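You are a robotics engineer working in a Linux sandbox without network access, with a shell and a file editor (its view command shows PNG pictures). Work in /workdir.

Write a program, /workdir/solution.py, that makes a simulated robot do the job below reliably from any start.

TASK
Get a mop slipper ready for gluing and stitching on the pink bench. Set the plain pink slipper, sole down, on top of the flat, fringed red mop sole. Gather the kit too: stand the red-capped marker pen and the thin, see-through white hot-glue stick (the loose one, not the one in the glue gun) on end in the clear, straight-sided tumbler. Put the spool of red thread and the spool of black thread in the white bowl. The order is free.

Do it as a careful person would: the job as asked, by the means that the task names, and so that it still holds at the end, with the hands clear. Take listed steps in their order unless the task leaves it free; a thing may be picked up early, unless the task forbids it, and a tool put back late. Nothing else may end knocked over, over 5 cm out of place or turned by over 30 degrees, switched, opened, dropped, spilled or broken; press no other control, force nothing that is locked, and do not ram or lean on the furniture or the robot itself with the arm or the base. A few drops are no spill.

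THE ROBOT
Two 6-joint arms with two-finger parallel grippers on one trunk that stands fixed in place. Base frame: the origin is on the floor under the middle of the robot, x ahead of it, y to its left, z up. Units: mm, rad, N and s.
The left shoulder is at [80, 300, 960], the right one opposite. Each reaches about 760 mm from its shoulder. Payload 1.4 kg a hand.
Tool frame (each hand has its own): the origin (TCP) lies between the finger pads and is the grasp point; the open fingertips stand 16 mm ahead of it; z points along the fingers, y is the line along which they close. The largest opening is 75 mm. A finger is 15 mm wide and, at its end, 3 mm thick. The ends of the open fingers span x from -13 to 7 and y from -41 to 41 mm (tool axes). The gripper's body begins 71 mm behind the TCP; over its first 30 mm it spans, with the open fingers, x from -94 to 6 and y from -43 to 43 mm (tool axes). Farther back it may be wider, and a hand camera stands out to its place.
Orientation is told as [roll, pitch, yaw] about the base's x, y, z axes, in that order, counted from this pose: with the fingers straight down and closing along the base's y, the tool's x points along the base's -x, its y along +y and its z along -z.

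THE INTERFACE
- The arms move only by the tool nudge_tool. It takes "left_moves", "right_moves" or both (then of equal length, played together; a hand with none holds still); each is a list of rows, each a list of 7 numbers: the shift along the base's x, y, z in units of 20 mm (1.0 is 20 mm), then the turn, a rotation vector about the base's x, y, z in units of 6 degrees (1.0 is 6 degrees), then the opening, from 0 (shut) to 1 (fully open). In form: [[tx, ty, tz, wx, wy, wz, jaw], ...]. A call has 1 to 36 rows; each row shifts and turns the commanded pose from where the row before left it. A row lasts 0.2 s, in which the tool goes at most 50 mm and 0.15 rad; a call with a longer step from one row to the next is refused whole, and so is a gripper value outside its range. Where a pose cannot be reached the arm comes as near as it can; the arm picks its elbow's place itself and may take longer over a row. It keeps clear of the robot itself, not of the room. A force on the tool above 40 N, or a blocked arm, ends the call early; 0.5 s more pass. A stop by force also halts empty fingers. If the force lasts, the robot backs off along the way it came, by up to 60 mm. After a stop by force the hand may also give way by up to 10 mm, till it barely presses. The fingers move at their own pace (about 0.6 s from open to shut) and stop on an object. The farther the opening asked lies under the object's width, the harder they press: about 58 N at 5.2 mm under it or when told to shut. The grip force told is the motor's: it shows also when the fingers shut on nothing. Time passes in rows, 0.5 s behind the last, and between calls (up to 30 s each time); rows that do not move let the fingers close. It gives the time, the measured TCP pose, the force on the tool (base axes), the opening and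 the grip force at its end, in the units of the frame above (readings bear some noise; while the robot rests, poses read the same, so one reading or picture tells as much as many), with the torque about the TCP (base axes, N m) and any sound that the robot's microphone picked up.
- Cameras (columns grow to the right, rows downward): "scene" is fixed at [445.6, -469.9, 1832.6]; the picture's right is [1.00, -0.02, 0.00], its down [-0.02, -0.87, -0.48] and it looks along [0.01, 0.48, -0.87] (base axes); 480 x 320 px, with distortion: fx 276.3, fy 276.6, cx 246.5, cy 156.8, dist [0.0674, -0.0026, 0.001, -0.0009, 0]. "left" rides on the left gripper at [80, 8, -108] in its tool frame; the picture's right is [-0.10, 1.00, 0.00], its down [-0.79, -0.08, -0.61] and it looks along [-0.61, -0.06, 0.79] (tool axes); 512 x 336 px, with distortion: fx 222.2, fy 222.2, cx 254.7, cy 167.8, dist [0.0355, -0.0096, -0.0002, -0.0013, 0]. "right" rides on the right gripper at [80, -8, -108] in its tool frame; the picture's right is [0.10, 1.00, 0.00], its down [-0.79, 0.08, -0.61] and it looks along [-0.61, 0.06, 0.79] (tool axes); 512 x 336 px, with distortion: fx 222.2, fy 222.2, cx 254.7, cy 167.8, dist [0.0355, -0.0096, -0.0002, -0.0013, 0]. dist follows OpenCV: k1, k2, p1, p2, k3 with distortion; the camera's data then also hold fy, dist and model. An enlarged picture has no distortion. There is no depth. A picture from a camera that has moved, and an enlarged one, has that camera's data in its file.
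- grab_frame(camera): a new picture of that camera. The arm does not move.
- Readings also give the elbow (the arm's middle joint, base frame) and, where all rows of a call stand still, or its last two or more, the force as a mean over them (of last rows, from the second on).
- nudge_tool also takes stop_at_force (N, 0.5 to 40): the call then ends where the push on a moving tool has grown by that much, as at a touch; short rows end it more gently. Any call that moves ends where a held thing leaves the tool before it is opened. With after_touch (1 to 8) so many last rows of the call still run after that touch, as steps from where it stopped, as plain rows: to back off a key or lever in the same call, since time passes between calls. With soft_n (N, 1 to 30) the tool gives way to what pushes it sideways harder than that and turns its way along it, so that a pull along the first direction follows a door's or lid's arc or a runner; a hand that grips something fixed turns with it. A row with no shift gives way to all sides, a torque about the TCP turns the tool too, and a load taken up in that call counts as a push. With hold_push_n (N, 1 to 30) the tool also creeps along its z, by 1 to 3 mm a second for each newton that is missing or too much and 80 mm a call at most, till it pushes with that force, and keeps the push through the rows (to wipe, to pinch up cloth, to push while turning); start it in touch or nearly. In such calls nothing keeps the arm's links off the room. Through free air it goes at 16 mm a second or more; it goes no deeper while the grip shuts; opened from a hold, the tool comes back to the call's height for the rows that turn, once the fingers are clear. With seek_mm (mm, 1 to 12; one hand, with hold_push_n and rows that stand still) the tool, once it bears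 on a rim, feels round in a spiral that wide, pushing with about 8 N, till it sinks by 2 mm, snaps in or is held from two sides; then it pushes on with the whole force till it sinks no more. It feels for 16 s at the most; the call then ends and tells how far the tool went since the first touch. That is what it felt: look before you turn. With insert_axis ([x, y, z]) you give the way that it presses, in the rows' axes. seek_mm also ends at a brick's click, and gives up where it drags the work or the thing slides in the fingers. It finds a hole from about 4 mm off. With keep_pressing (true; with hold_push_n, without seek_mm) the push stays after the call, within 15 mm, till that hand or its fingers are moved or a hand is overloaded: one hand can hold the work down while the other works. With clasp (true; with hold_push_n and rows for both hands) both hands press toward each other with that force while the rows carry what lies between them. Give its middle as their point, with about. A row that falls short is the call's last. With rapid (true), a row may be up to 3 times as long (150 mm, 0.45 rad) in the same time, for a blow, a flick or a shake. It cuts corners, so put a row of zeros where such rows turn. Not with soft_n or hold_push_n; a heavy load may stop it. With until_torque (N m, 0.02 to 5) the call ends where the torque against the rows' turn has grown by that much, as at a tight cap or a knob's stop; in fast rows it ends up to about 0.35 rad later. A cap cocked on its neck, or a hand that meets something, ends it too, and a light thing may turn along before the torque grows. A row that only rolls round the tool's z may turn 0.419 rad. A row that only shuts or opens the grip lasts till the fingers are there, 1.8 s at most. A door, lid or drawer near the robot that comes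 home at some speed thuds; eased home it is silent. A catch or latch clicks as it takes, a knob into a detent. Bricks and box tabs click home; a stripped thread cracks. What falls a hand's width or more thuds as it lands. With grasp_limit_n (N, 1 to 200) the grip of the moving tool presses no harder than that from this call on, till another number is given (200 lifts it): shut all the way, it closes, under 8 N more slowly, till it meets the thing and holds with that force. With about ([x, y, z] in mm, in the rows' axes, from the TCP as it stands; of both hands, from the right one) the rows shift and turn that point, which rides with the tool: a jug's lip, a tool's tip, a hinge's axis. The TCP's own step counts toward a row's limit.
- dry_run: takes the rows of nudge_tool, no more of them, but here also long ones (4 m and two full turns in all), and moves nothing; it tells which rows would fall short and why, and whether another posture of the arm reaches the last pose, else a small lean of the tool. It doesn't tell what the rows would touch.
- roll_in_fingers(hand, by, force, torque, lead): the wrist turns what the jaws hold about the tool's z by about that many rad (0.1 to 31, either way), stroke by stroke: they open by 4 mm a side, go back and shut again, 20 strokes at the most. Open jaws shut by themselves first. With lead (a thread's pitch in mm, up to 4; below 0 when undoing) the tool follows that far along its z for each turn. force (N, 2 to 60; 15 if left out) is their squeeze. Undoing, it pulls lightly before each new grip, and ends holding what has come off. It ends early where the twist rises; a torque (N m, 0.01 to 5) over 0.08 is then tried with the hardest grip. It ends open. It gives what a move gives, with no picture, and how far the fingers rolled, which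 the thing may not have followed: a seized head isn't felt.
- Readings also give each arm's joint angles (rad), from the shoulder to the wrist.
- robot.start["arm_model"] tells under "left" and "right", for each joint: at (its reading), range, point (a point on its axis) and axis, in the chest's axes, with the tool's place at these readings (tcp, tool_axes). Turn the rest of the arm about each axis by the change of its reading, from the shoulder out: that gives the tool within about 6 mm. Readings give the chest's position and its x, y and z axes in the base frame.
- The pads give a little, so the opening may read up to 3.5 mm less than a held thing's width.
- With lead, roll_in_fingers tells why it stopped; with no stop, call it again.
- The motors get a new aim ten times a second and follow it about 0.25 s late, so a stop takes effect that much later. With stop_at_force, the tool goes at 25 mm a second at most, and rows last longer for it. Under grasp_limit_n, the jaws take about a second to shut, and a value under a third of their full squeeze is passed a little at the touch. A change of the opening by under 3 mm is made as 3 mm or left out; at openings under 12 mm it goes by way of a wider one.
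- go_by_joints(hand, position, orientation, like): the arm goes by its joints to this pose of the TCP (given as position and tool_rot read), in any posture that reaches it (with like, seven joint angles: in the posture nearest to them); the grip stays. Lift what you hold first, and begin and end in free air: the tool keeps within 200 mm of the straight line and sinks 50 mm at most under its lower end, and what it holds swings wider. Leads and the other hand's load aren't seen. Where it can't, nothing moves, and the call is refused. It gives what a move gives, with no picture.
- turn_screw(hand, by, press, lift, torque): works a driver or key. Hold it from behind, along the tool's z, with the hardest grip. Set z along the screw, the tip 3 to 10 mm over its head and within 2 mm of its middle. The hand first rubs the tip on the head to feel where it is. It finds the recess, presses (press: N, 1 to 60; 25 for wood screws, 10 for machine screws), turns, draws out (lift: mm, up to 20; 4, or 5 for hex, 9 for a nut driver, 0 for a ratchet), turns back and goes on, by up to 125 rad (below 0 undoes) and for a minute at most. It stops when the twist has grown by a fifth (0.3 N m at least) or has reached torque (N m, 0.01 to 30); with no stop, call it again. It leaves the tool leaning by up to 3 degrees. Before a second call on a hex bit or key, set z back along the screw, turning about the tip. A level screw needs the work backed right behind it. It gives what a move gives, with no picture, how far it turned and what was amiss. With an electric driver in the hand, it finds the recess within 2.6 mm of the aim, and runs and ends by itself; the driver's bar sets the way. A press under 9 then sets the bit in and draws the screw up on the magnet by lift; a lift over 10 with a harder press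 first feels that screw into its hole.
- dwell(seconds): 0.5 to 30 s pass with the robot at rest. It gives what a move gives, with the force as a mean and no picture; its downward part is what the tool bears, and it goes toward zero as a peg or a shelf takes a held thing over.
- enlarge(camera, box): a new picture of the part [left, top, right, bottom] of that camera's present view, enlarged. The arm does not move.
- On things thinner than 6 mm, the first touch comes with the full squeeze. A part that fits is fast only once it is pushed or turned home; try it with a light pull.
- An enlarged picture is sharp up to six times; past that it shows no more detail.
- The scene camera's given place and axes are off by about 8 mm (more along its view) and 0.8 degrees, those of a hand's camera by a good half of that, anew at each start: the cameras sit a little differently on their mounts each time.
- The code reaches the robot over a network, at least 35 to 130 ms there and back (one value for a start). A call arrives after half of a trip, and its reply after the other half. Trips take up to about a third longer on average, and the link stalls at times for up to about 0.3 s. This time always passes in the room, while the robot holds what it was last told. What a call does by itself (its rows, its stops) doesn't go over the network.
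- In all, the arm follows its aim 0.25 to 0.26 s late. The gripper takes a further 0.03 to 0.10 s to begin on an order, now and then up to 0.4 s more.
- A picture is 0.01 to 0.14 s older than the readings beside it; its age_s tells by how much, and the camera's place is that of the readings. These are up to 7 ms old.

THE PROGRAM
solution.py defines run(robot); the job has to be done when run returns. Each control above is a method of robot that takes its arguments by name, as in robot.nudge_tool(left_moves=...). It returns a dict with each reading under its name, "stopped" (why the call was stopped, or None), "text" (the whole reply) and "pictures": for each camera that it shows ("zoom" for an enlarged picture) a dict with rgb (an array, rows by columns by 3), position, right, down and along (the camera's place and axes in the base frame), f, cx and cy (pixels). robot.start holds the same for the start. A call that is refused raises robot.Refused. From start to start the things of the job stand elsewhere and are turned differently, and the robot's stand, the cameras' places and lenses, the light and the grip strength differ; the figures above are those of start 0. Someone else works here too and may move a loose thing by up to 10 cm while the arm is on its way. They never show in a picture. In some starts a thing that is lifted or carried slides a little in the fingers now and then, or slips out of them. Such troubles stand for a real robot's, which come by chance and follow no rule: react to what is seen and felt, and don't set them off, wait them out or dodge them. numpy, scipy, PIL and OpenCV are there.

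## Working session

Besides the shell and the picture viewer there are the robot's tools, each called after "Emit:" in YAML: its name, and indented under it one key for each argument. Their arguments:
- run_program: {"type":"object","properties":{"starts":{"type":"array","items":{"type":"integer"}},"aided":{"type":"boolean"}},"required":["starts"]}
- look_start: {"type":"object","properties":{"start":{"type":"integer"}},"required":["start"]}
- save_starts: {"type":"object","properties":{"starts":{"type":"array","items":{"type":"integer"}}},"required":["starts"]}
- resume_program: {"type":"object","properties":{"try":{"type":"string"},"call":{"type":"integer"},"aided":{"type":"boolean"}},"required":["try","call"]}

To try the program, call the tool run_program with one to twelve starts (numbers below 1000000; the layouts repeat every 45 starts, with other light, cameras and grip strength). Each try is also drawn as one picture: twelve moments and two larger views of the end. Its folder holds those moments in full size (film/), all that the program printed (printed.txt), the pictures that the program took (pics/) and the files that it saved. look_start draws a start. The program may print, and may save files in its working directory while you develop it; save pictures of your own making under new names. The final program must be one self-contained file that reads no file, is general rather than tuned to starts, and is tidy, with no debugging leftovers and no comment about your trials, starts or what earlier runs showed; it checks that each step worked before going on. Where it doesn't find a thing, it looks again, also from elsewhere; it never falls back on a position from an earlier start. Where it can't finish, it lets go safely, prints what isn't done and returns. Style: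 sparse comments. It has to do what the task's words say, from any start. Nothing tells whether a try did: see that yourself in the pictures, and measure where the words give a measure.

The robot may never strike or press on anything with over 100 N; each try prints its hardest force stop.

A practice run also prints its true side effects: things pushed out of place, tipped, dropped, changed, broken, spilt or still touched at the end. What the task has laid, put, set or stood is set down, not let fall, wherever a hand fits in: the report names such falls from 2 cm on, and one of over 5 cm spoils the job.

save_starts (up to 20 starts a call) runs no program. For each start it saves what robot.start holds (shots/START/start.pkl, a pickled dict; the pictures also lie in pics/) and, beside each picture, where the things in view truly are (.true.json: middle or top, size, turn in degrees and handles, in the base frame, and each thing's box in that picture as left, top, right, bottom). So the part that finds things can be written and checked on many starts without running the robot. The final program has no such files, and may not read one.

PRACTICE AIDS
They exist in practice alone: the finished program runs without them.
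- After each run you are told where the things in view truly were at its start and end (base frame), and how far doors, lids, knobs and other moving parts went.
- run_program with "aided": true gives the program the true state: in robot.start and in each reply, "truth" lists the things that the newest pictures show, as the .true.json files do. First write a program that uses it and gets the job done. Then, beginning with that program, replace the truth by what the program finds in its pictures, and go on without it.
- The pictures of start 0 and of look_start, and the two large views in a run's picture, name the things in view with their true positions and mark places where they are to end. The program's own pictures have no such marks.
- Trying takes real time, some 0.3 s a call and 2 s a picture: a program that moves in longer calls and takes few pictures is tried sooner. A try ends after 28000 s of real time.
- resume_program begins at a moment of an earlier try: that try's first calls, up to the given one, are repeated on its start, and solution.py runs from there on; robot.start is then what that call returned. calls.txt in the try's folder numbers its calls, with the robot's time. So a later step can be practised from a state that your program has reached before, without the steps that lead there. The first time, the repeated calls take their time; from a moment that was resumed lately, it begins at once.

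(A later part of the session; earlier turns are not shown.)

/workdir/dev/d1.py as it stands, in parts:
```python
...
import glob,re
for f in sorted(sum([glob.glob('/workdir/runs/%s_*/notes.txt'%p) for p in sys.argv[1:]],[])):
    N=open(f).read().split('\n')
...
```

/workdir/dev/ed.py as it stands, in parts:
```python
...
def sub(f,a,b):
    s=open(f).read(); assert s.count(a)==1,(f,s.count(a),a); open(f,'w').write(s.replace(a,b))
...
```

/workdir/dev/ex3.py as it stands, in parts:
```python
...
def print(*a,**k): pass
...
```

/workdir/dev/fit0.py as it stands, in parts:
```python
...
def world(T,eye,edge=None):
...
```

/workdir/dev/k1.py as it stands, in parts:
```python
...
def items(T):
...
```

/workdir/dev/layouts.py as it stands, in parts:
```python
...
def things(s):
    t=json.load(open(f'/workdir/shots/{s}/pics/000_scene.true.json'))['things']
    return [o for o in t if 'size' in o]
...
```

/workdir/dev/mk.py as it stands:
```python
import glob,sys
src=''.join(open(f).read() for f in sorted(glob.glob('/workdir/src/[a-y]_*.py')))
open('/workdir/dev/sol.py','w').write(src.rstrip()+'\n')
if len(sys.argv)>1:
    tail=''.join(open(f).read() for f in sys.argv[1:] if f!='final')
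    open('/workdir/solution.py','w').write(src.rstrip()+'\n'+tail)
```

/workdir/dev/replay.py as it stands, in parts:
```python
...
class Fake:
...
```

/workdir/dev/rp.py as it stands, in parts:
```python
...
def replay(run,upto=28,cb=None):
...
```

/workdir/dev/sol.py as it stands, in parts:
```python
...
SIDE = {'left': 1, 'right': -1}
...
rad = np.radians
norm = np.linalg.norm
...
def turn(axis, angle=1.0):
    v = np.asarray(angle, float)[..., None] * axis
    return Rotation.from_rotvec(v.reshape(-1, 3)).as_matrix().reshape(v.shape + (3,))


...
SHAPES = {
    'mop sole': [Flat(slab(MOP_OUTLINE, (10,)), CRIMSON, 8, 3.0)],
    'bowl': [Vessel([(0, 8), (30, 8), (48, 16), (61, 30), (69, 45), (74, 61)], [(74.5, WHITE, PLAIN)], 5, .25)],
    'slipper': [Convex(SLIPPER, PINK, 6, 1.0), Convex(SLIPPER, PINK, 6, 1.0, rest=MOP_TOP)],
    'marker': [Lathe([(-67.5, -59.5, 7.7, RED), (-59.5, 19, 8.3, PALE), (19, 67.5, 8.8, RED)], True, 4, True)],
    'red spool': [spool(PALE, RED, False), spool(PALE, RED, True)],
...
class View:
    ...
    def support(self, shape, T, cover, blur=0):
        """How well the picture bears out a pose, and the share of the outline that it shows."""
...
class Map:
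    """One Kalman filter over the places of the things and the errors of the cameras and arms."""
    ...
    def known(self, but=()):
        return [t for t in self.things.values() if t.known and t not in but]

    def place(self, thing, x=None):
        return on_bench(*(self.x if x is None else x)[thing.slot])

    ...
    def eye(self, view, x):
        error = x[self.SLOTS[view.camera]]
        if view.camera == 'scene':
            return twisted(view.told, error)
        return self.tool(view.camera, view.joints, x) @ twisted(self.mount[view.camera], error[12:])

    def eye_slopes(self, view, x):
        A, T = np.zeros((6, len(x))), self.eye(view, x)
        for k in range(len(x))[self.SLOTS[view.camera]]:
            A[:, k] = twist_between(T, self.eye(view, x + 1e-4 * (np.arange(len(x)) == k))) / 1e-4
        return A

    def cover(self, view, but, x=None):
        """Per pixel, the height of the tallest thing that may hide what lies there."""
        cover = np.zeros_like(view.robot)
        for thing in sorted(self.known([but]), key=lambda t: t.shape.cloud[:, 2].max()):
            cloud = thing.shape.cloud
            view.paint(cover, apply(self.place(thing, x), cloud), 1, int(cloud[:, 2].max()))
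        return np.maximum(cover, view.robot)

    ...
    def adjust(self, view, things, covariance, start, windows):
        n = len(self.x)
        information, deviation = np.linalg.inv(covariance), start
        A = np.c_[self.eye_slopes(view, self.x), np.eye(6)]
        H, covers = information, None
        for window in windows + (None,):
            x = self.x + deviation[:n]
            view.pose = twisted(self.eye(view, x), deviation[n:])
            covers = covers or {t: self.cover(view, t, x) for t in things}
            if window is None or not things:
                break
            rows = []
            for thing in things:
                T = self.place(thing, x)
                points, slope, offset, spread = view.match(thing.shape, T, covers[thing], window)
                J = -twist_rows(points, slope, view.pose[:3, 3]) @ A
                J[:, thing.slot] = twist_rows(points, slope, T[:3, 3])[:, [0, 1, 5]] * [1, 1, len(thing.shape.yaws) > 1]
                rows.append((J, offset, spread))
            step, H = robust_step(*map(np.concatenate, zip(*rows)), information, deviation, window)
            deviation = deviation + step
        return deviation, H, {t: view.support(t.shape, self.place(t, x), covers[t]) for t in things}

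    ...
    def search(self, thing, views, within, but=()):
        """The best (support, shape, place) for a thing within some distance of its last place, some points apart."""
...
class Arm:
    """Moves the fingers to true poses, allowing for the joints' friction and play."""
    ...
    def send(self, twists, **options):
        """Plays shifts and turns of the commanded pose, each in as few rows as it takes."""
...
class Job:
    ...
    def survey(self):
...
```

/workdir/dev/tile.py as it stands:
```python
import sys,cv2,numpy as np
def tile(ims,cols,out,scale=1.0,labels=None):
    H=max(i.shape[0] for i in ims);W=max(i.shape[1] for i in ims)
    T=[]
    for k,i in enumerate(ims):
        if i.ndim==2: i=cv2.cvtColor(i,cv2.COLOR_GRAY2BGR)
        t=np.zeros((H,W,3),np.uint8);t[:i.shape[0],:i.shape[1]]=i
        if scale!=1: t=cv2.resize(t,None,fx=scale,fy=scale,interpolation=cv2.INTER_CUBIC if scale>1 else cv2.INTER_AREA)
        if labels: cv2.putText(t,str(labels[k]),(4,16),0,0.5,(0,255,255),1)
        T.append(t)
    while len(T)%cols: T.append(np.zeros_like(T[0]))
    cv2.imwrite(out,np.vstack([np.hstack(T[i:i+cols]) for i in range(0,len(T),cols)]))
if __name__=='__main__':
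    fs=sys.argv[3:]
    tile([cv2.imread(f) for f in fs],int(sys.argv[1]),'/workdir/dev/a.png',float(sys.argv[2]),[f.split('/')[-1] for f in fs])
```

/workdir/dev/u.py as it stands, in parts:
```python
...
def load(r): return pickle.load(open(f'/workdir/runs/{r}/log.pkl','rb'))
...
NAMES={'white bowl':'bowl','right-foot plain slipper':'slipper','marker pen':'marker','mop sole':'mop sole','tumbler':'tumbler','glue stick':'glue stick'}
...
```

View /workdir/runs/035_start4114/film.png

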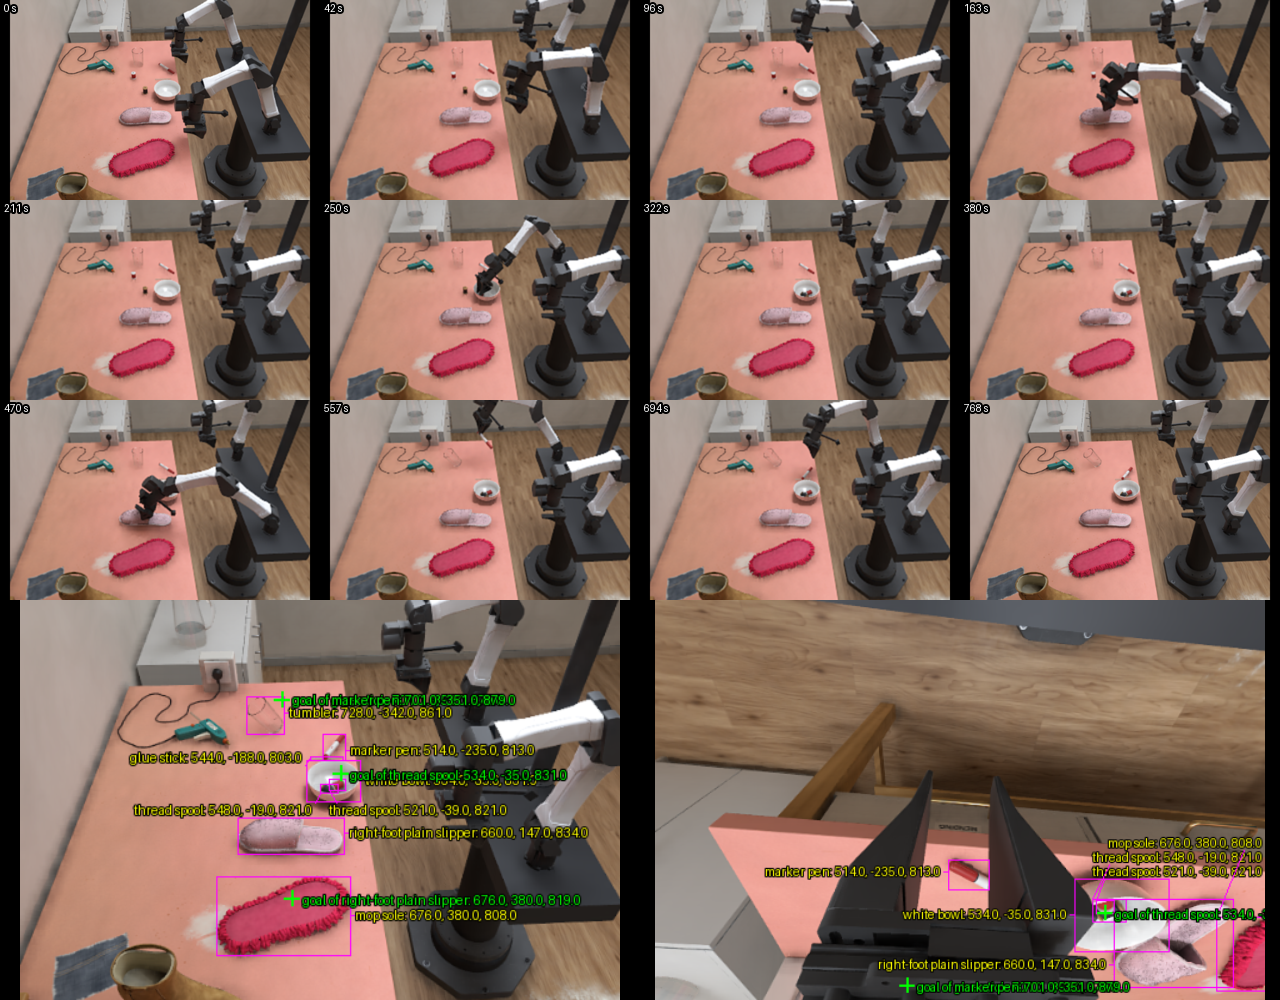

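```bash
cd /workdir/dev; cat u.py g5.py g4.py; ls
```

```text
import sys,pickle,time,os
sys.path.insert(0,'/workdir/dev')
from sol import *
from tile import tile
np.set_printoptions(precision=2,suppress=True,linewidth=200)
def load(r): return pickle.load(open(f'/workdir/runs/{r}/log.pkl','rb'))
def pic(rep): return list(rep['pictures'].values())[0]
NAMES={'white bowl':'bowl','right-foot plain slipper':'slipper','marker pen':'marker','mop sole':'mop sole','tumbler':'tumbler','glue stick':'glue stick'}
def truths(T):
    o={}
    for t in T:
        n=NAMES.get(t['name'])
        if t['name']=='thread spool': n='spool1' if 'spool0' in o else 'spool0'
        if n: o[n]=np.r_[t['centre'][:2],rad(t['yaw'])]
    return o
def show(view,items,k=2):
    im=cv2.resize(np.uint8(view.rgb[:,:,::-1]),None,fx=k,fy=k,interpolation=cv2.INTER_CUBIC)
    for shape,T,cover in items:
        pts,uv,n,w,_=view.outline(shape,T,view.robot if cover is None else cover)
        if len(uv)<1: continue
        r=view.response(uv,n,w,1.5*shape.rough*view.scale(T[:3,3]))
        for u,a in zip(uv,r): cv2.circle(im,tuple(np.int32(((u+.5)*k-.5)*8)),9,(0,255,0) if a>.4 else (255,0,0),-1,cv2.LINE_AA,3)
    return im
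def benchcol(view):
    G=grid(np.arange(520,850,15),np.arange(-450,500,15),(BENCH,)).T
    uv=view.project(G);uv=uv[view.inside(uv)];uv=uv[view.sample(view.robot,uv)==0]
    return np.float32(np.median(view.sample(view.rgb,uv),0))
def P(p): return pose((p[0],p[1],BENCH),turn(Z,p[2]))
"""replays surveys of logged runs and compares with truth"""
import os; os.environ['OMP_NUM_THREADS']=os.environ['OPENBLAS_NUM_THREADS']='1'
from u import *
import sol, replay, glob
from multiprocessing import Pool
cv2.setNumThreads(1)
def one(f):
    L=pickle.load(open(f,'rb')); r=replay.Fake(L); job=sol.Job(r)
    try: job.survey()
    except replay.End as e: return f.split('/')[3]+' END'
    T={}
    for n,k,rep in L[:r.i+1]:
        for t in rep.get('truth') or []: T[t['name'],tuple(np.round(np.array(t['centre'][:2])/20))]=np.array(t['centre'][:2])
    bad=[]
    for t in job.world.things.values():
        c=[p for (n,_),p in T.items() if NAMES.get(n)==t.name or (n=='thread spool' and 'spool' in t.name)]
        e=min([norm(p-job.world.x[t.slot][:2]) for p in c],default=-1)
        if not t.known or e>5 or not t.confirmed or t.phantoms: bad.append('%s k%d e%.0f w%d p%d'%(t.name,t.known,e,len(t.witnesses),len(t.phantoms)))
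    return f.split('/')[3]+' '+'; '.join(bad) if bad else ''
if __name__=='__main__':
    F=sum([sorted(glob.glob('/workdir/runs/%s_*/log.pkl'%p)) for p in sys.argv[1:]],[])
    with Pool(2) as p:
        for s in p.imap(one,F):
            if s: print(s,flush=True)
    print(len(F),'done')
from u import *
import sol, replay
L=load(sys.argv[1])
job=sol.Job(replay.Fake(L))
o=sol.Map.search
def s(w,thing,views,within):
    r=o(w,thing,views,within)
    if thing.name=='glue stick':
        print(r[0],r[2][:3,3],np.degrees(np.arctan2(r[2][1,0],r[2][0,0])))
        ims=[]
        for T in (r[2],sol.on_bench(486,-177,np.radians(167))):
            sup=[v.support(r[1],T,w.cover(v,thing)) for v in views]; print(np.round(sup,2).tolist())
            k=int(np.argmax([x[1] for x in sup])); v=views[k]
            uv=v.project(T[None,:3,3])[0].astype(int)
            im=show(v,[(r[1],T,None)],3); im=cv2.copyMakeBorder(im,200,200,200,200,0)
            ims.append(im[uv[1]*3:uv[1]*3+400,uv[0]*3:uv[0]*3+400])
        cv2.imwrite('a.png',np.hstack(ims)); raise SystemExit
    return r
sol.Map.search=s
job.survey()
a.png
b.png
b1.py
c.png
c1.py
c2.py
c3.py
c4.py
c5.npy
c5.py
c6.py
cal
chk.py
core0.py
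d1.py
e1.py
e10.py
e2.py
e3.py
e4.py
e5.py
e6.py
e7.py
e8.py
e9.py
ed.py
ex1.py
ex2.py
ex3.py
ex4.py
exp_cal.py
exp_grasp.py
exp_sag.py
f.py
f2.py
fit0.py
g1.py
g2.py
g3.py
g4.py
g5.py
g6.py
g7.py
h1.py
hand.pkl
hand2.pkl
k1.py
k10.py
k11.py
k12.py
k13.py
k14.py
k15.py
k16.py
k17.py
k1a.txt
k2.py
k3.py
k4.py
k5.py
k6.py
k7.py
k8.py
k9.py
l2.py
lay.png
lay2.png
layouts.py
m0.png
m1.py
m18.png
m2.py
m27.png
m36.png
m9.png
mk.py
mont.py
n.sh
only.py
p1.py
p2.py
p3.py
p4.py
p5.py
q1.py
q1.txt
q2.py
q3.py
q3.txt
q4.py
q5.py
q6.py
q7.py
replay.py
rp.py
rp2.py
s.py
scenecal.pkl
scenecal2.pkl
slip.pkl
sol.py
t1.py
t2.py
t3.py
t4.py
t5.py
t6.py
t7.py
t8.py
tail.py
tile.py
tips.py
u.py
v.py
v1.py
v2.py
v3.py
v4.py
views.pkl
vis0.py
w1.py
w2.py
w3.py
w4.py
w5.py
w6.py
w7.py
x1.py
x10.py
x11.py
x12.py
x13.py
x14.py
x2.py
x3.py
x4.py
x5.py
x6.py
x7.py
x8.py
x9.py
```

```bash
cd /workdir/dev; cat > r1.py <<'E'
from u import *
import glob,re
R=[]
for f in sorted(glob.glob('/workdir/runs/*/notes.txt')):
    s=open(f).read(); m=re.search(r' 14 search \[bowl,inf\] -> \[[\d.]+,S,\[\s*([-\d.]+)\s+([-\d.]+)',s)
    if not m: continue
    try: L=pickle.load(open(f.replace('notes.txt','log.pkl'),'rb'))
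    except Exception: continue
    T=[t for t in (L[0][2].get('truth') or []) if t['name']=='white bowl']
    if not T: continue
    e=np.array([float(m[1]),float(m[2])])-T[0]['centre'][:2]
    out=[]
    for h in ('left','right'):
        ls=re.findall(r'^ (?:22|31) fuse \[%s\] -> (.*)'%h,s,re.M)[:4]
        v=np.array([[float(a),float(b)] for l in ls for a,b in re.findall(r'\[([-\d.]+),([-\d.]+)\]',l)])
        out.append(v[:,0]@v[:,1]/v[:,1].sum() if len(v) else -1)
    R.append((f.split('/')[3],*e,*out))
A=np.array([r[1:] for r in R]); print(len(R),A.std(0),A.mean(0))
for r in sorted(R,key=lambda r:-np.hypot(r[1],r[2]))[:14]: print(r[0],np.array(r[1:]))
print()
for r in sorted(R,key=lambda r:min(r[3:]))[:14]: print(r[0],np.array(r[1:]))
E
python3 r1.py
```

```text
137 [11.1  14.24  0.19  0.69] [-3.55 -0.39  0.9   0.57]
035_start4114 [26.6  47.7   0.44  0.42]
024_start167 [ -5.4  -39.     0.65   0.22]
034_start4086 [-9.9  34.9   0.8   0.92]
026_start2032 [  4.3  -35.8    0.71   0.93]
023_start105 [-16.7   31.1    0.65   0.69]
023_start114 [-24.1  -25.6    0.96   0.82]
033_start4076 [  6.4  -32.7    0.95   0.91]
033_start4079 [-13.6  -30.     0.92   0.94]
015_start24 [ -9.5  -30.4    0.95  -1.  ]
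025_start198 [-27.8  -14.3    0.91   0.9 ]
020_start36 [ 20.   -23.3    0.54   0.93]
020_start35 [-27.7  -10.1    0.93   0.92]
035_start4102 [  1.1  -29.2    0.94   0.94]
015_start22 [-22.7   17.8    0.95  -1.  ]

015_start14 [ 8.3  21.5   0.88 -1.  ]
015_start15 [16.4   0.4   0.86 -1.  ]
015_start17 [ -0.1  -12.5    0.94  -1.  ]
015_start19 [18.1   2.2   0.92 -1.  ]
015_start20 [ 13.1  -10.4    0.91  -1.  ]
015_start21 [ 2.   9.6 -1.  -1. ]
015_start22 [-22.7   17.8    0.95  -1.  ]
015_start23 [  3.5  -19.4    0.93  -1.  ]
015_start24 [ -9.5  -30.4    0.95  -1.  ]
015_start39 [-0.8  -4.3   0.93 -1.  ]
015_start7 [ 8.2  -2.4   0.34 -1.  ]
016_start39 [-0.8  -4.3   0.93 -1.  ]
016_start41 [ 8.6   4.4   0.93 -1.  ]
016_start9 [-14.7   17.7    0.91  -1.  ]
```

```bash
cd /workdir/dev; mkdir -p sv; cat > r2.py <<'E'
"""caches the scene stage of surveys, with the scene camera's told pose made worse"""
import os; os.environ['OMP_NUM_THREADS']=os.environ['OPENBLAS_NUM_THREADS']='1'
from u import *
import sol, replay, glob, copy, zlib
from multiprocessing import Pool
cv2.setNumThreads(1)
class Stop(Exception): pass
def worsen(L,tw):
    for n,k,r in L:
        for name,p in (r.get('pictures') or {}).items():
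            if name in('scene','zoom') and p['position'][2]>1500:
                R=turn(tw[3:]); p['position']=np.array(p['position'])+tw[:3]
                for a in('right','down','along'): p[a]=R@np.array(p[a])
def one(f):
    run=f.split('/')[3]
    if os.path.exists(f'sv/{run}.pkl'): return run
    L=pickle.load(open(f,'rb'))[:40]
    rng=np.random.default_rng(zlib.crc32(run.encode()))
    tw=rng.normal(size=6)*np.r_[8,8,12,rad([.6]*3)]*(0 if run[4:] in('start4114','start167','start105') else 1.6)
    worsen(L,tw)
    r=replay.Fake(L); job=sol.Job(r); found=[]
    o=sol.Map.search
    def s(w,*a):
        x=o(w,*a); found.append((x[0],x[1] and SHAPES[a[0].name].index(x[1]),x[2])); return x
    job.world.search=lambda *a: s(job.world,*a)
    def stop(*a): raise Stop
    job.vantage=stop
    try: job.survey()
    except Stop: pass
    except replay.End: return run+' END'
    pickle.dump((L,found),open(f'sv/{run}.pkl','wb'))
    return run
if __name__=='__main__':
    F=sum([sorted(glob.glob('/workdir/runs/%s_*/log.pkl'%p)) for p in sys.argv[1:]],[])
    with Pool(2) as p:
        for s in p.imap(one,F):
            if 'END' in s: print(s,flush=True)
    print(len(F),'done')
E
python3 mk.py; df -h /workdir | tail -1; ls ../runs/*/log.pkl | cut -d/ -f3 | cut -d_ -f1 | uniq -c | tr '\n' ' '; time python3 r2.py 035 034 033
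```

```text
/dev/vda        252G  8.8G   73G  11% /
      1 005       8 006       5 007       1 008       1 009       1 010      12 011       4 012       2 013       1 014      11 015       3 016       8 017       6 018       8 019       7 020       7 022       9 023      11 024       5 025      11 026      10 028      12 029       1 032      12 033      10 034      12 035 
Still running in the background as job /tmp/bash_jobs.1000/7f98ed664745 (pid 6439).
```

```bash
cd /workdir/dev; cat > r3.py <<'E'
"""replays cached, worsened surveys: python3 r3.py [pattern]"""
import os; os.environ['OMP_NUM_THREADS']=os.environ['OPENBLAS_NUM_THREADS']='1'
from u import *
import sol, replay, glob
from multiprocessing import Pool
cv2.setNumThreads(1)
def one(f):
    t0=time.process_time()
    L,found=pickle.load(open(f,'rb')); r=replay.Fake(L); job=sol.Job(r); w=job.world; found=found[::-1]; ns=[]
    def search(thing,*a):
        if found:
            s,k,T=found.pop(); return s,None if T is None else SHAPES[thing.name][k],T
        ns.append(thing.name)
        if os.environ.get('FULL'): return sol.Map.search(w,thing,*a)
        return 0,None,None
    orig=sol.Map.search
    w.search=search
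    job.planner.route=lambda arm,T: arm.q[None]
    vs=[]; ov=job.vantage
    def vantage(*a): vs.append(ov(*a)); return vs[-1]
    job.vantage=vantage
    def follow(arm,path,touching=False): arm.send(np.zeros((1,6)))
    sol.Arm.follow=follow
    try: job.survey()
    except replay.End as e: return f[3:-4]+' END',1
    T={}
    for n,k,rep in L[:r.i+1]:
        for t in rep.get('truth') or []: T[t['name'],tuple(np.round(np.array(t['centre'][:2])/20))]=np.array(t['centre'][:2])
    bad=[];E=[]
    for t in w.things.values():
        c=[p for (n,_),p in T.items() if NAMES.get(n)==t.name or (n=='thread spool' and 'spool' in t.name)]
        e=min([norm(p-w.x[t.slot][:2]) for p in c],default=-1); E.append(e)
        if not t.known or e>6: bad.append('%s k%d e%.0f'%(t.name[:5],t.known,e))
    fit=[]
    for h in SIDE:
        s=np.array([v.support(t.shape,w.place(t),w.cover(v,t)) for v in vs if v.camera==h for t in w.known()])
        fit.append(s[:,0]@s[:,1]/s[:,1].sum())
    return '%s med %.1f fit %s cam %s searches %d t%.0f %s'%(f[3:-4],np.median(E),np.round(fit,2),np.degrees(w.x[3:6]).round(1),len(ns),time.process_time()-t0,'; '.join(bad)),np.median(E)>3 or min(fit)<.7
if __name__=='__main__':
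    F=sum([sorted(glob.glob('sv/*%s*.pkl'%p)) for p in sys.argv[1:] or ['']],[]); n=0
    with Pool(2) as p:
        for s,b in p.imap(one,F):
            n+=b
            if b or os.environ.get('V'): print('BAD'*int(b),s,flush=True)
    print(len(F),'done',n,'bad')
E
ls sv | wc -l
```

```text
10
```

```bash
cd /workdir/dev; ls -la sv | head -40; top -bn1 | head -12
```

```text
total 274836
drwxr-xr-x 2 agent agent     4096 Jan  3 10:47 .
drwxr-xr-x 4 agent agent     4096 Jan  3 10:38 ..
-rw-r--r-- 1 agent agent 11783398 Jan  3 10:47 033_start4070.pkl
-rw-r--r-- 1 agent agent 12298455 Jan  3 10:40 034_start2034.pkl
-rw-r--r-- 1 agent agent 12297950 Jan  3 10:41 034_start4070.pkl
-rw-r--r-- 1 agent agent 13564335 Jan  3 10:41 034_start4077.pkl
-rw-r--r-- 1 agent agent 11783408 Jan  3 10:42 034_start4081.pkl
-rw-r--r-- 1 agent agent 11783533 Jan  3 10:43 034_start4084.pkl
-rw-r--r-- 1 agent agent 12296169 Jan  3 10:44 034_start4085.pkl
-rw-r--r-- 1 agent agent 12299646 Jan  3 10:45 034_start4086.pkl
-rw-r--r-- 1 agent agent 12298303 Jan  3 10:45 034_start4087.pkl
-rw-r--r-- 1 agent agent 12298203 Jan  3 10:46 034_start4088.pkl
-rw-r--r-- 1 agent agent 12298046 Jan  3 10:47 034_start4090.pkl
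-rw-r--r-- 1 agent agent 12296631 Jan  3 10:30 035_start4091.pkl
-rw-r--r-- 1 agent agent 12299744 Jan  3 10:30 035_start4092.pkl
-rw-r--r-- 1 agent agent 12298112 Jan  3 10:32 035_start4093.pkl
-rw-r--r-- 1 agent agent 11783356 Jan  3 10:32 035_start4094.pkl
-rw-r--r-- 1 agent agent 12297831 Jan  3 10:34 035_start4096.pkl
-rw-r--r-- 1 agent agent 12299788 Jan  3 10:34 035_start4099.pkl
-rw-r--r-- 1 agent agent 11324721 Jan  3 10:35 035_start4102.pkl
-rw-r--r-- 1 agent agent 12299160 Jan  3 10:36 035_start4105.pkl
-rw-r--r-- 1 agent agent 11324272 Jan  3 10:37 035_start4108.pkl
-rw-r--r-- 1 agent agent 12298468 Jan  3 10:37 035_start4110.pkl
-rw-r--r-- 1 agent agent 13564531 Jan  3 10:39 035_start4114.pkl
-rw-r--r-- 1 agent agent 12300399 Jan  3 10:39 035_start4115.pkl
top - 10:48:45 up  4:43,  0 users,  load average: 2.07, 2.02, 2.03
Tasks: 85 total, 3 running, 82 sleep, 0 d-sleep, 0 stopped, 0 zombie
%Cpu(s): 95.3 us,  2.3 sy,  0.0 ni,  0.0 id,  0.0 wa,  0.0 hi,  0.0 si,  2.3 st 
MiB Mem :   3984.7 total,   2795.6 free,    769.6 used,    656.7 buff/cache     
MiB Swap:      0.0 total,      0.0 free,      0.0 used.   3215.2 avail Mem 

  PID USER      PR  NI    VIRT    RES    SHR S  %CPU  %MEM     TIME+ COMMAND
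 6452 agent     20   0  579804 250652  21300 R  94.0   6.1  19:28.45 python3.13
 6453 agent     20   0  577384 248236  21300 R  94.0   6.1  19:29.54 python3.13
    1 root      10 -10   66064  13704  10116 S   0.0   0.3   1:59.50 process_a+
    2 root      20   0       0      0      0 S   0.0   0.0   0:00.00 kthreadd
    3 root      20   0       0      0      0 S   0.0   0.0   0:00.00 pool_work+
```

```bash
cd /workdir/runs; for r in 035_start4091 035_start4102; do echo == $r; grep -B14 -A8 STOPPED $r/notes.txt | grep -v ' fuse ' | cut -c1-230; done
```

```text
== 035_start4091
 49 go [[565.7 151.5 895.4],10] ->  err [-4.8  1.5 -8.7] F [0.5, 1.0, -2.4] gap 35.3 n=None TRUE [574.0, 154.0, 869.0] foot 830 tilt 2 yaw -1 d=[-2.3  0.7 -7.7]
 50 travel [left,[615.  390.9 952.4]] ->  err [ 0.9  1.1 -0.1] gap 35.3 TRUE [631.0, 393.0, 935.0] foot 891 tilt 4 yaw 0 d=[-1.1  0.9 -8.7]
 52 search [mop sole,25] -> [0.68,S,[630.9 390.8 800. ]] 
 52 look [left,mop sole] ->  
 54 go [[614.9 390.9 952.4]] ->  err [ 0.9 -0.3 -1.2] F [0.0, 0.7, -3.5] gap 35.3 n=2 TRUE [632.0, 392.0, 934.0] foot 889 tilt 4 yaw -1 d=[-0.1  1.2 -8.7]
 54 approach [left,mop sole,f,80] -> Move(c0.0 p[614.9 390.9 872.4] pitch28 gap75) 
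 58 go [[614.9 390.9 884.4],12] ->  err [ 0.6 -0.4 -2.1] F [-0.1, -0.5, -0.6] gap 35.3 n=1.5 TRUE [630.0, 391.0, 863.0] foot 825 tilt 2 yaw -1 d=[-1.1  0.5 -9.6]
 60 search [mop sole,25] -> [0.70,S,[630.6 391.  800. ]] 
 60 look [left,mop sole] ->  
 60 last_look [left,mop sole,Move(c0.0 p[614.9 390.9 872.4] pitch28 gap75)] -> [614.9 391.  872.4] 
 61 STOPPED stopped in row 4 (left hand): the force on the tool passed its limit at 40 N (the readings are from after the stop); the commanded pose is now the measured one
 61 SETBACK in go stopped in row 4 (left hand): the force on the tool passed its limit at 40 N (the readings are from after the stop); the commanded pose is now the measured one
 62 set_jaw [75.00] ->  gap 74.5 at [613.  391.7 872. ]
 63 go [[613.  391.7 937. ],12] ->  err [ 0.3 -0.1 -0.1] F [-4.0, -0.8, -0.7] gap 74.5 n=None 
 63 let_go [left,75.00,mop sole] ->  
 63 set_down [left,slipper,False] ->  
 63 deliver [left,slipper,False] ->  
 64 travel [left,[235. 300. 975.]] ->  err [-2.6  1.4  0.6] gap 74.5 
 64 withdraw [left] ->  
== 035_start4102
 36 taking [left,slipper,False] -> Move(c5.3 p[599.  210.3 850.5] pitch24 gap75) 
 38 go [[599.  210.3 920.5]] ->  err [ 0.5 -0.3 -0.6] F [9.2, -1.6, 2.6] gap 75.0 n=2 
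 38 approach [left,slipper,f,70] -> Move(c5.3 p[599.  210.3 850.5] pitch24 gap75) 
 40 go [[599.  210.3 891.6]] ->  err [-0.8 -0.5 -1.6] F [1.8, -0.5, -2.1] gap 75.0 n=2 
 42 search [slipper,25] -> [0.71,S,[614.2 211.2 800. ]] 
 42 look [left,slipper] ->  
 42 last_look [left,slipper,Move(c5.3 p[599.  210.3 850.5] pitch24 gap75)] -> [599.  210.3 850.5] 
 46 go [[599.  210.3 891.6]] ->  err [-1.5  0.5  0.6] F [1.7, 0.0, 0.8] gap 75.0 n=1.2 
 48 go [[599.  210.3 850.5],7] ->  err [ 0.8 -0.9  0.3] F [-10.6, 1.2, 1.1] gap 75.0 n=2 
 49 set_jaw [0] ->  gap 61.8 at [599.8 209.3 850.8]
 50 set_jaw [0] ->  gap 49.2 at [599.8 210.3 851.7]
 51 set_jaw [0] ->  gap 40.5 at [600.  210.3 851.9]
 52 STOPPED stopped in row 2 (left hand): the force on the tool passed its limit at 40 N (the readings are from after the stop); the commanded pose is now the measured one
 52 SETBACK in set_jaw stopped in row 2 (left hand): the force on the tool passed its limit at 40 N (the readings are from after the stop); the commanded pose is now the measured one
 53 set_jaw [75.00] ->  gap 75.0 at [602.5 211.6 854.4]
 54 go [[602.5 211.6 904.4],12] ->  err [-2.9  0.9 -2.6] F [-7.4, 0.6, -1.7] gap 75.0 n=None 
 55 travel [left,[235. 300. 975.]] ->  err [-3.4 -2.8 -4. ] gap 75.0 
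 55 withdraw [left] ->  
 57 search [slipper,25] -> [0.87,S,[618.  213.5 800. ]] 
```

```bash
cd /workdir/dev; time V=1 python3 r3.py
```

```text
BAD 033_start4070 med 265.5 fit [-0.08  0.18] cam [ 0.4 -0.2  0.2] searches 18 t5 mop s k0 e749; bowl k0 e535; slipp k0 e136; marke k0 e91; red s k0 e102; black k0 e90; tumbl k0 e613; glue  k1 e395
BAD 033_start4073 med 6.2 fit [0.34 0.91] cam [-1.8 -0.5 -0.9] searches 2 t5 marke k1 e6; red s k1 e7; black k1 e7; tumbl k0 e679
BAD 033_start4074 med 48.4 fit [0.55 0.78] cam [ 0.  -0.  -0.2] searches 13 t4 mop s k0 e47; bowl k0 e48; slipp k0 e46; marke k0 e51; red s k1 e48; black k1 e50; tumbl k0 e784; glue  k1 e43
BAD 033_start4075 med 28.1 fit [0.51 0.4 ] cam [ 0.3  0.1 -0.1] searches 8 t3 mop s k1 e7; bowl k0 e642; slipp k1 e10; marke k1 e38; red s k1 e29; black k1 e24; tumbl k0 e36; glue  k1 e27
BAD 033_start4076 med 5.1 fit [0.51 0.89] cam [-0.4 -0.5 -1. ] searches 1 t3 slipp k1 e7
 033_start4077 med 2.2 fit [0.81 0.92] cam [-0.2  0.3  0.7] searches 2 t6 tumbl k0 e3
BAD 033_start4078 med 17.7 fit [0.36 0.58] cam [-0.2  0.6 -0.9] searches 7 t3 mop s k1 e18; bowl k1 e17; slipp k1 e17; marke k0 e21; red s k1 e19; black k1 e20; tumbl k1 e16; glue  k1 e15
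 033_start4079 med 1.5 fit [0.91 0.94] cam [ 0.3 -1.1 -1.1] searches 0 t3 
BAD 033_start4080 med 5.1 fit [0.56 0.81] cam [1.9 0.3 1.6] searches 0 t6 marke k1 e7; tumbl k1 e6; glue  k1 e11
BAD 033_start4081 med 4.7 fit [0.46 0.86] cam [ 0.8  0.4 -0.1] searches 0 t3 mop s k1 e6; glue  k1 e7
BAD 033_start4082 med 68.8 fit [0.49 0.74] cam [ 0.1 -0.3 -0.4] searches 17 t3 mop s k0 e46; bowl k0 e545; slipp k0 e57; marke k0 e71; red s k1 e62; black k0 e67; tumbl k0 e714; glue  k0 e73
BAD 033_start4083 med 58.2 fit [0.2  0.49] cam [ 0.4 -0.1  0. ] searches 18 t3 mop s k0 e82; bowl k0 e539; slipp k0 e67; marke k1 e49; red s k0 e55; black k1 e57; tumbl k0 e47; glue  k0 e59
BAD 034_start2034 med 4.7 fit [0.42 0.91] cam [-0.5 -0.3  0.7] searches 1 t3 
BAD 034_start4070 med 20.1 fit [0.22 0.47] cam [0.4 0.1 0.3] searches 9 t4 mop s k1 e8; bowl k0 e535; slipp k1 e23; marke k1 e17; red s k1 e16; black k1 e15; tumbl k0 e613; glue  k0 e38
BAD 034_start4077 med 6.9 fit [0.27 0.89] cam [ 0.  -1.1  0.1] searches 2 t5 mop s k1 e6; bowl k1 e8; slipp k1 e6; red s k1 e9; black k1 e6; tumbl k0 e9; glue  k1 e10
BAD 034_start4081 med 60.2 fit [0.66 0.62] cam [-0.  -0.2  0.1] searches 17 t5 mop s k1 e45; bowl k0 e56; slipp k0 e53; marke k0 e68; red s k0 e62; black k0 e59; tumbl k0 e64; glue  k1 e66
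BAD 034_start4084 med 70.3 fit [0.26 0.51] cam [-0.3 -0.1 -0.1] searches 18 t6 mop s k1 e62; bowl k0 e71; slipp k1 e65; marke k0 e81; red s k0 e70; black k0 e70; tumbl k0 e736; glue  k0 e81
BAD 034_start4085 med 10.5 fit [0.2  0.85] cam [ 0.1 -0.3 -0.4] searches 0 t3 mop s k1 e6; bowl k1 e7; slipp k1 e7; marke k1 e12; red s k1 e13; black k1 e11; tumbl k1 e13; glue  k1 e10
BAD 034_start4086 med 61.1 fit [0.17 0.41] cam [-0.8 -0.1 -0.3] searches 15 t6 mop s k1 e62; bowl k1 e58; slipp k0 e57; marke k0 e63; red s k1 e60; black k0 e53; tumbl k0 e63; glue  k1 e63multiprocessing.pool.RemoteTraceback: 
"""
Traceback (most recent call last):
  File "/workdir/dev/r3.py", line 37, in one
    fit.append(s[:,0]@s[:,1]/s[:,1].sum())
               ~^^^^^
IndexError: too many indices for array: array is 1-dimensional, but 2 were indexed
"""

The above exception was the direct cause of the following exception:

Traceback (most recent call last):
  File "/workdir/dev/r3.py", line 42, in <module>
    for s,b in p.imap(one,F):
               ~~~~~~^^^^^^^
IndexError: too many indices for array: array is 1-dimensional, but 2 were indexed

real	0m44.820s
user	1m24.594s
sys	0m2.428s
```

```bash
cd /workdir/dev; cp -r ../src ../src_bak7; cat ed.py; python3 - <<'E'
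from ed import *
sub(C,"""        A = np.c_[self.eye_slopes(view, self.x), np.eye(6)]
        doubt = A @ covariance @ A.T
""","""        A = np.c_[self.eye_slopes(view, self.x), np.eye(6)]
        # A shift that all the things share looks like the opposite shift of the camera.
        for thing in self.known():
            A[:2, thing.slot] = -np.eye(2, 3) / len(self.known())
        doubt = A @ covariance @ A.T
""")
E
sed -i 's/fit.append(s\[:,0\]@s\[:,1\]\/s\[:,1\].sum())/fit.append(s[:,0]@s[:,1]\/s[:,1].sum() if len(s) else 0)/' r3.py; python3 mk.py; time V=1 python3 r3.py
```

```text
import re
A,B,C,D,J=['/workdir/src/'+f for f in('a_geom.py','b_shapes.py','c_vision.py','d_arm.py','e_job.py')]
def sub(f,a,b):
    s=open(f).read(); assert s.count(a)==1,(f,s.count(a),a); open(f,'w').write(s.replace(a,b))
def cut(f,start,end,new):
    s=open(f).read(); i=s.index(start); j=s.index(end,i+1) if end else len(s); open(f,'w').write(s[:i]+new+s[j:])
BAD 033_start4070 med 264.0 fit [0.05 0.02] cam [ 0.4 -0.2  0.2] searches 18 t4 mop s k0 e749; bowl k0 e535; slipp k0 e134; marke k0 e90; red s k0 e100; black k0 e89; tumbl k0 e613; glue  k1 e394
BAD 033_start4073 med 6.2 fit [0.34 0.91] cam [-1.8 -0.5 -0.9] searches 2 t3 marke k1 e6; red s k1 e7; black k1 e7; tumbl k0 e679
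BAD 033_start4074 med 50.1 fit [0.46 0.76] cam [ 0.   0.  -0.1] searches 13 t3 mop s k0 e49; bowl k0 e50; slipp k0 e48; marke k0 e54; red s k1 e50; black k1 e53; tumbl k0 e784; glue  k1 e46
BAD 033_start4075 med 25.2 fit [0.49 0.46] cam [ 0.6  0.1 -0.3] searches 6 t5 mop s k1 e6; bowl k0 e642; slipp k1 e10; marke k1 e30; red s k1 e26; black k1 e20; tumbl k1 e31; glue  k1 e25
BAD 033_start4076 med 5.1 fit [0.51 0.89] cam [-0.4 -0.5 -1. ] searches 1 t3 slipp k1 e7
 033_start4077 med 2.3 fit [0.81 0.92] cam [-0.2  0.3  0.7] searches 2 t6 tumbl k0 e3
BAD 033_start4078 med 15.3 fit [0.42 0.57] cam [-0.2  0.6 -0.6] searches 8 t3 mop s k1 e15; bowl k1 e15; slipp k1 e14; marke k0 e20; red s k1 e17; black k1 e18; tumbl k1 e15; glue  k1 e14
 033_start4079 med 1.5 fit [0.91 0.94] cam [ 0.3 -1.1 -1.1] searches 0 t4 
BAD 033_start4080 med 5.1 fit [0.56 0.81] cam [1.9 0.3 1.6] searches 0 t5 marke k1 e7; tumbl k1 e6; glue  k1 e11
BAD 033_start4081 med 4.8 fit [0.47 0.86] cam [ 0.8  0.4 -0.1] searches 0 t4 mop s k1 e6; glue  k1 e7
BAD 033_start4082 med 65.8 fit [0.35 0.3 ] cam [-0.  -0.  -0.6] searches 16 t4 mop s k0 e45; bowl k0 e545; slipp k0 e55; marke k0 e67; red s k1 e60; black k0 e64; tumbl k0 e714; glue  k1 e70
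BAD 033_start4083 med 64.8 fit [0 0] cam [ 0.3  0.  -0.2] searches 21 t6 mop s k0 e86; bowl k0 e539; slipp k0 e72; marke k0 e58; red s k0 e62; black k0 e63; tumbl k0 e54; glue  k0 e66
BAD 034_start2034 med 4.7 fit [0.42 0.91] cam [-0.5 -0.3  0.7] searches 1 t4 
BAD 034_start4070 med 11.0 fit [0.2  0.78] cam [ 0.2 -0.1  0.2] searches 8 t5 bowl k0 e535; slipp k1 e12; marke k1 e10; red s k1 e9; black k1 e9; tumbl k0 e613; glue  k0 e29
BAD 034_start4077 med 6.8 fit [0.27 0.89] cam [ 0.  -1.1  0.1] searches 2 t4 mop s k1 e6; bowl k1 e8; slipp k1 e6; red s k1 e9; black k1 e6; tumbl k0 e9; glue  k1 e10
BAD 034_start4081 med 60.1 fit [0.66 0.62] cam [-0.  -0.2  0.1] searches 17 t6 mop s k1 e45; bowl k0 e56; slipp k0 e53; marke k0 e68; red s k0 e62; black k0 e59; tumbl k0 e64; glue  k1 e66
BAD 034_start4084 med 72.5 fit [0 0] cam [-0.3 -0.1 -0.1] searches 22 t5 mop s k0 e64; bowl k0 e73; slipp k0 e67; marke k0 e83; red s k0 e72; black k0 e72; tumbl k0 e736; glue  k0 e83
BAD 034_start4085 med 10.5 fit [0.2  0.85] cam [ 0.1 -0.3 -0.4] searches 1 t4 mop s k1 e6; bowl k1 e7; slipp k1 e7; marke k1 e12; red s k1 e12; black k1 e11; tumbl k1 e13; glue  k1 e10
BAD 034_start4086 med 64.2 fit [0.47 0.92] cam [-0.8 -0.1 -0.5] searches 19 t4 mop s k0 e65; bowl k0 e63; slipp k0 e61; marke k0 e67; red s k1 e64; black k0 e52; tumbl k0 e66; glue  k0 e67
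BAD 034_start4087 med 101.4 fit [0 0] cam [-0.3 -0.2 -0.3] searches 19 t3 mop s k0 e50; bowl k0 e610; slipp k0 e64; marke k0 e132; red s k0 e86; black k0 e100; tumbl k0 e731; glue  k0 e103
BAD 034_start4088 med 67.4 fit [0.37 0.23] cam [ 0.4 -1.   0.3] searches 17 t5 mop s k0 e86; bowl k0 e70; slipp k1 e75; marke k0 e61; red s k1 e65; black k1 e62; tumbl k0 e61; glue  k1 e69
BAD 034_start4090 med 4.5 fit [0.61 0.84] cam [0.6 1.  0.5] searches 0 t3 marke k1 e6
BAD 035_start4091 med 9.2 fit [0.2  0.47] cam [-0.8 -1.8 -1.1] searches 2 t4 mop s k1 e8; bowl k1 e8; slipp k1 e8; marke k1 e14; red s k1 e13; black k1 e10; tumbl k1 e11; glue  k1 e8
BAD 035_start4092 med 13.3 fit [0.14 0.62] cam [-0.7  0.5  0. ] searches 8 t2 mop s k0 e14; bowl k0 e656; slipp k0 e12; marke k1 e12; red s k1 e14; black k1 e13; tumbl k0 e782; glue  k1 e12
BAD 035_start4093 med 48.0 fit [0.64 0.37] cam [ 0.2 -0.1 -0.1] searches 13 t3 mop s k1 e32; bowl k0 e648; slipp k0 e38; marke k0 e54; red s k0 e42; black k0 e54; tumbl k1 e45; glue  k1 e51
BAD 035_start4094 med 3.5 fit [0.78 0.85] cam [-0.3 -1.2  0.3] searches 1 t4 
 035_start4096 med 2.3 fit [0.88 0.89] cam [-0.1 -0.1  0.4] searches 1 t3 
BAD 035_start4099 med 51.0 fit [-0.    0.61] cam [ 0.2 -0.3  0.4] searches 17 t5 mop s k0 e56; bowl k0 e630; slipp k0 e56; marke k0 e38; red s k1 e38; black k0 e45; tumbl k0 e667; glue  k1 e46
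BAD 035_start4102 med 4.3 fit [0.31 0.85] cam [1.4 1.4 0.4] searches 0 t3 
BAD 035_start4105 med 61.6 fit [0.38 0.44] cam [-0.5  1.2 -0.9] searches 12 t3 mop s k0 e85; bowl k1 e65; slipp k0 e73; marke k0 e47; red s k1 e60; black k1 e64; tumbl k0 e52; glue  k1 e57
BAD 035_start4108 med 4.3 fit [0.92 0.8 ] cam [ 0.6  0.1 -0.1] searches 0 t3 glue  k1 e12
 035_start4110 med 1.5 fit [0.75 0.87] cam [0.2 1.1 0.3] searches 0 t3 
BAD 035_start4114 med 38.8 fit [0.36 0.54] cam [-0.4  0.2  0.1] searches 16 t3 mop s k0 e37; bowl k1 e38; slipp k0 e38; marke k0 e40; red s k0 e43; black k1 e38; tumbl k1 e44; glue  k0 e40
BAD 035_start4115 med 4.9 fit [0.32 0.81] cam [ 0.4 -0.5  0.5] searches 0 t3 marke k1 e7; black k1 e7
34 done 30 bad
real	1m9.481s
user	2m11.728s
sys	0m2.423s
```

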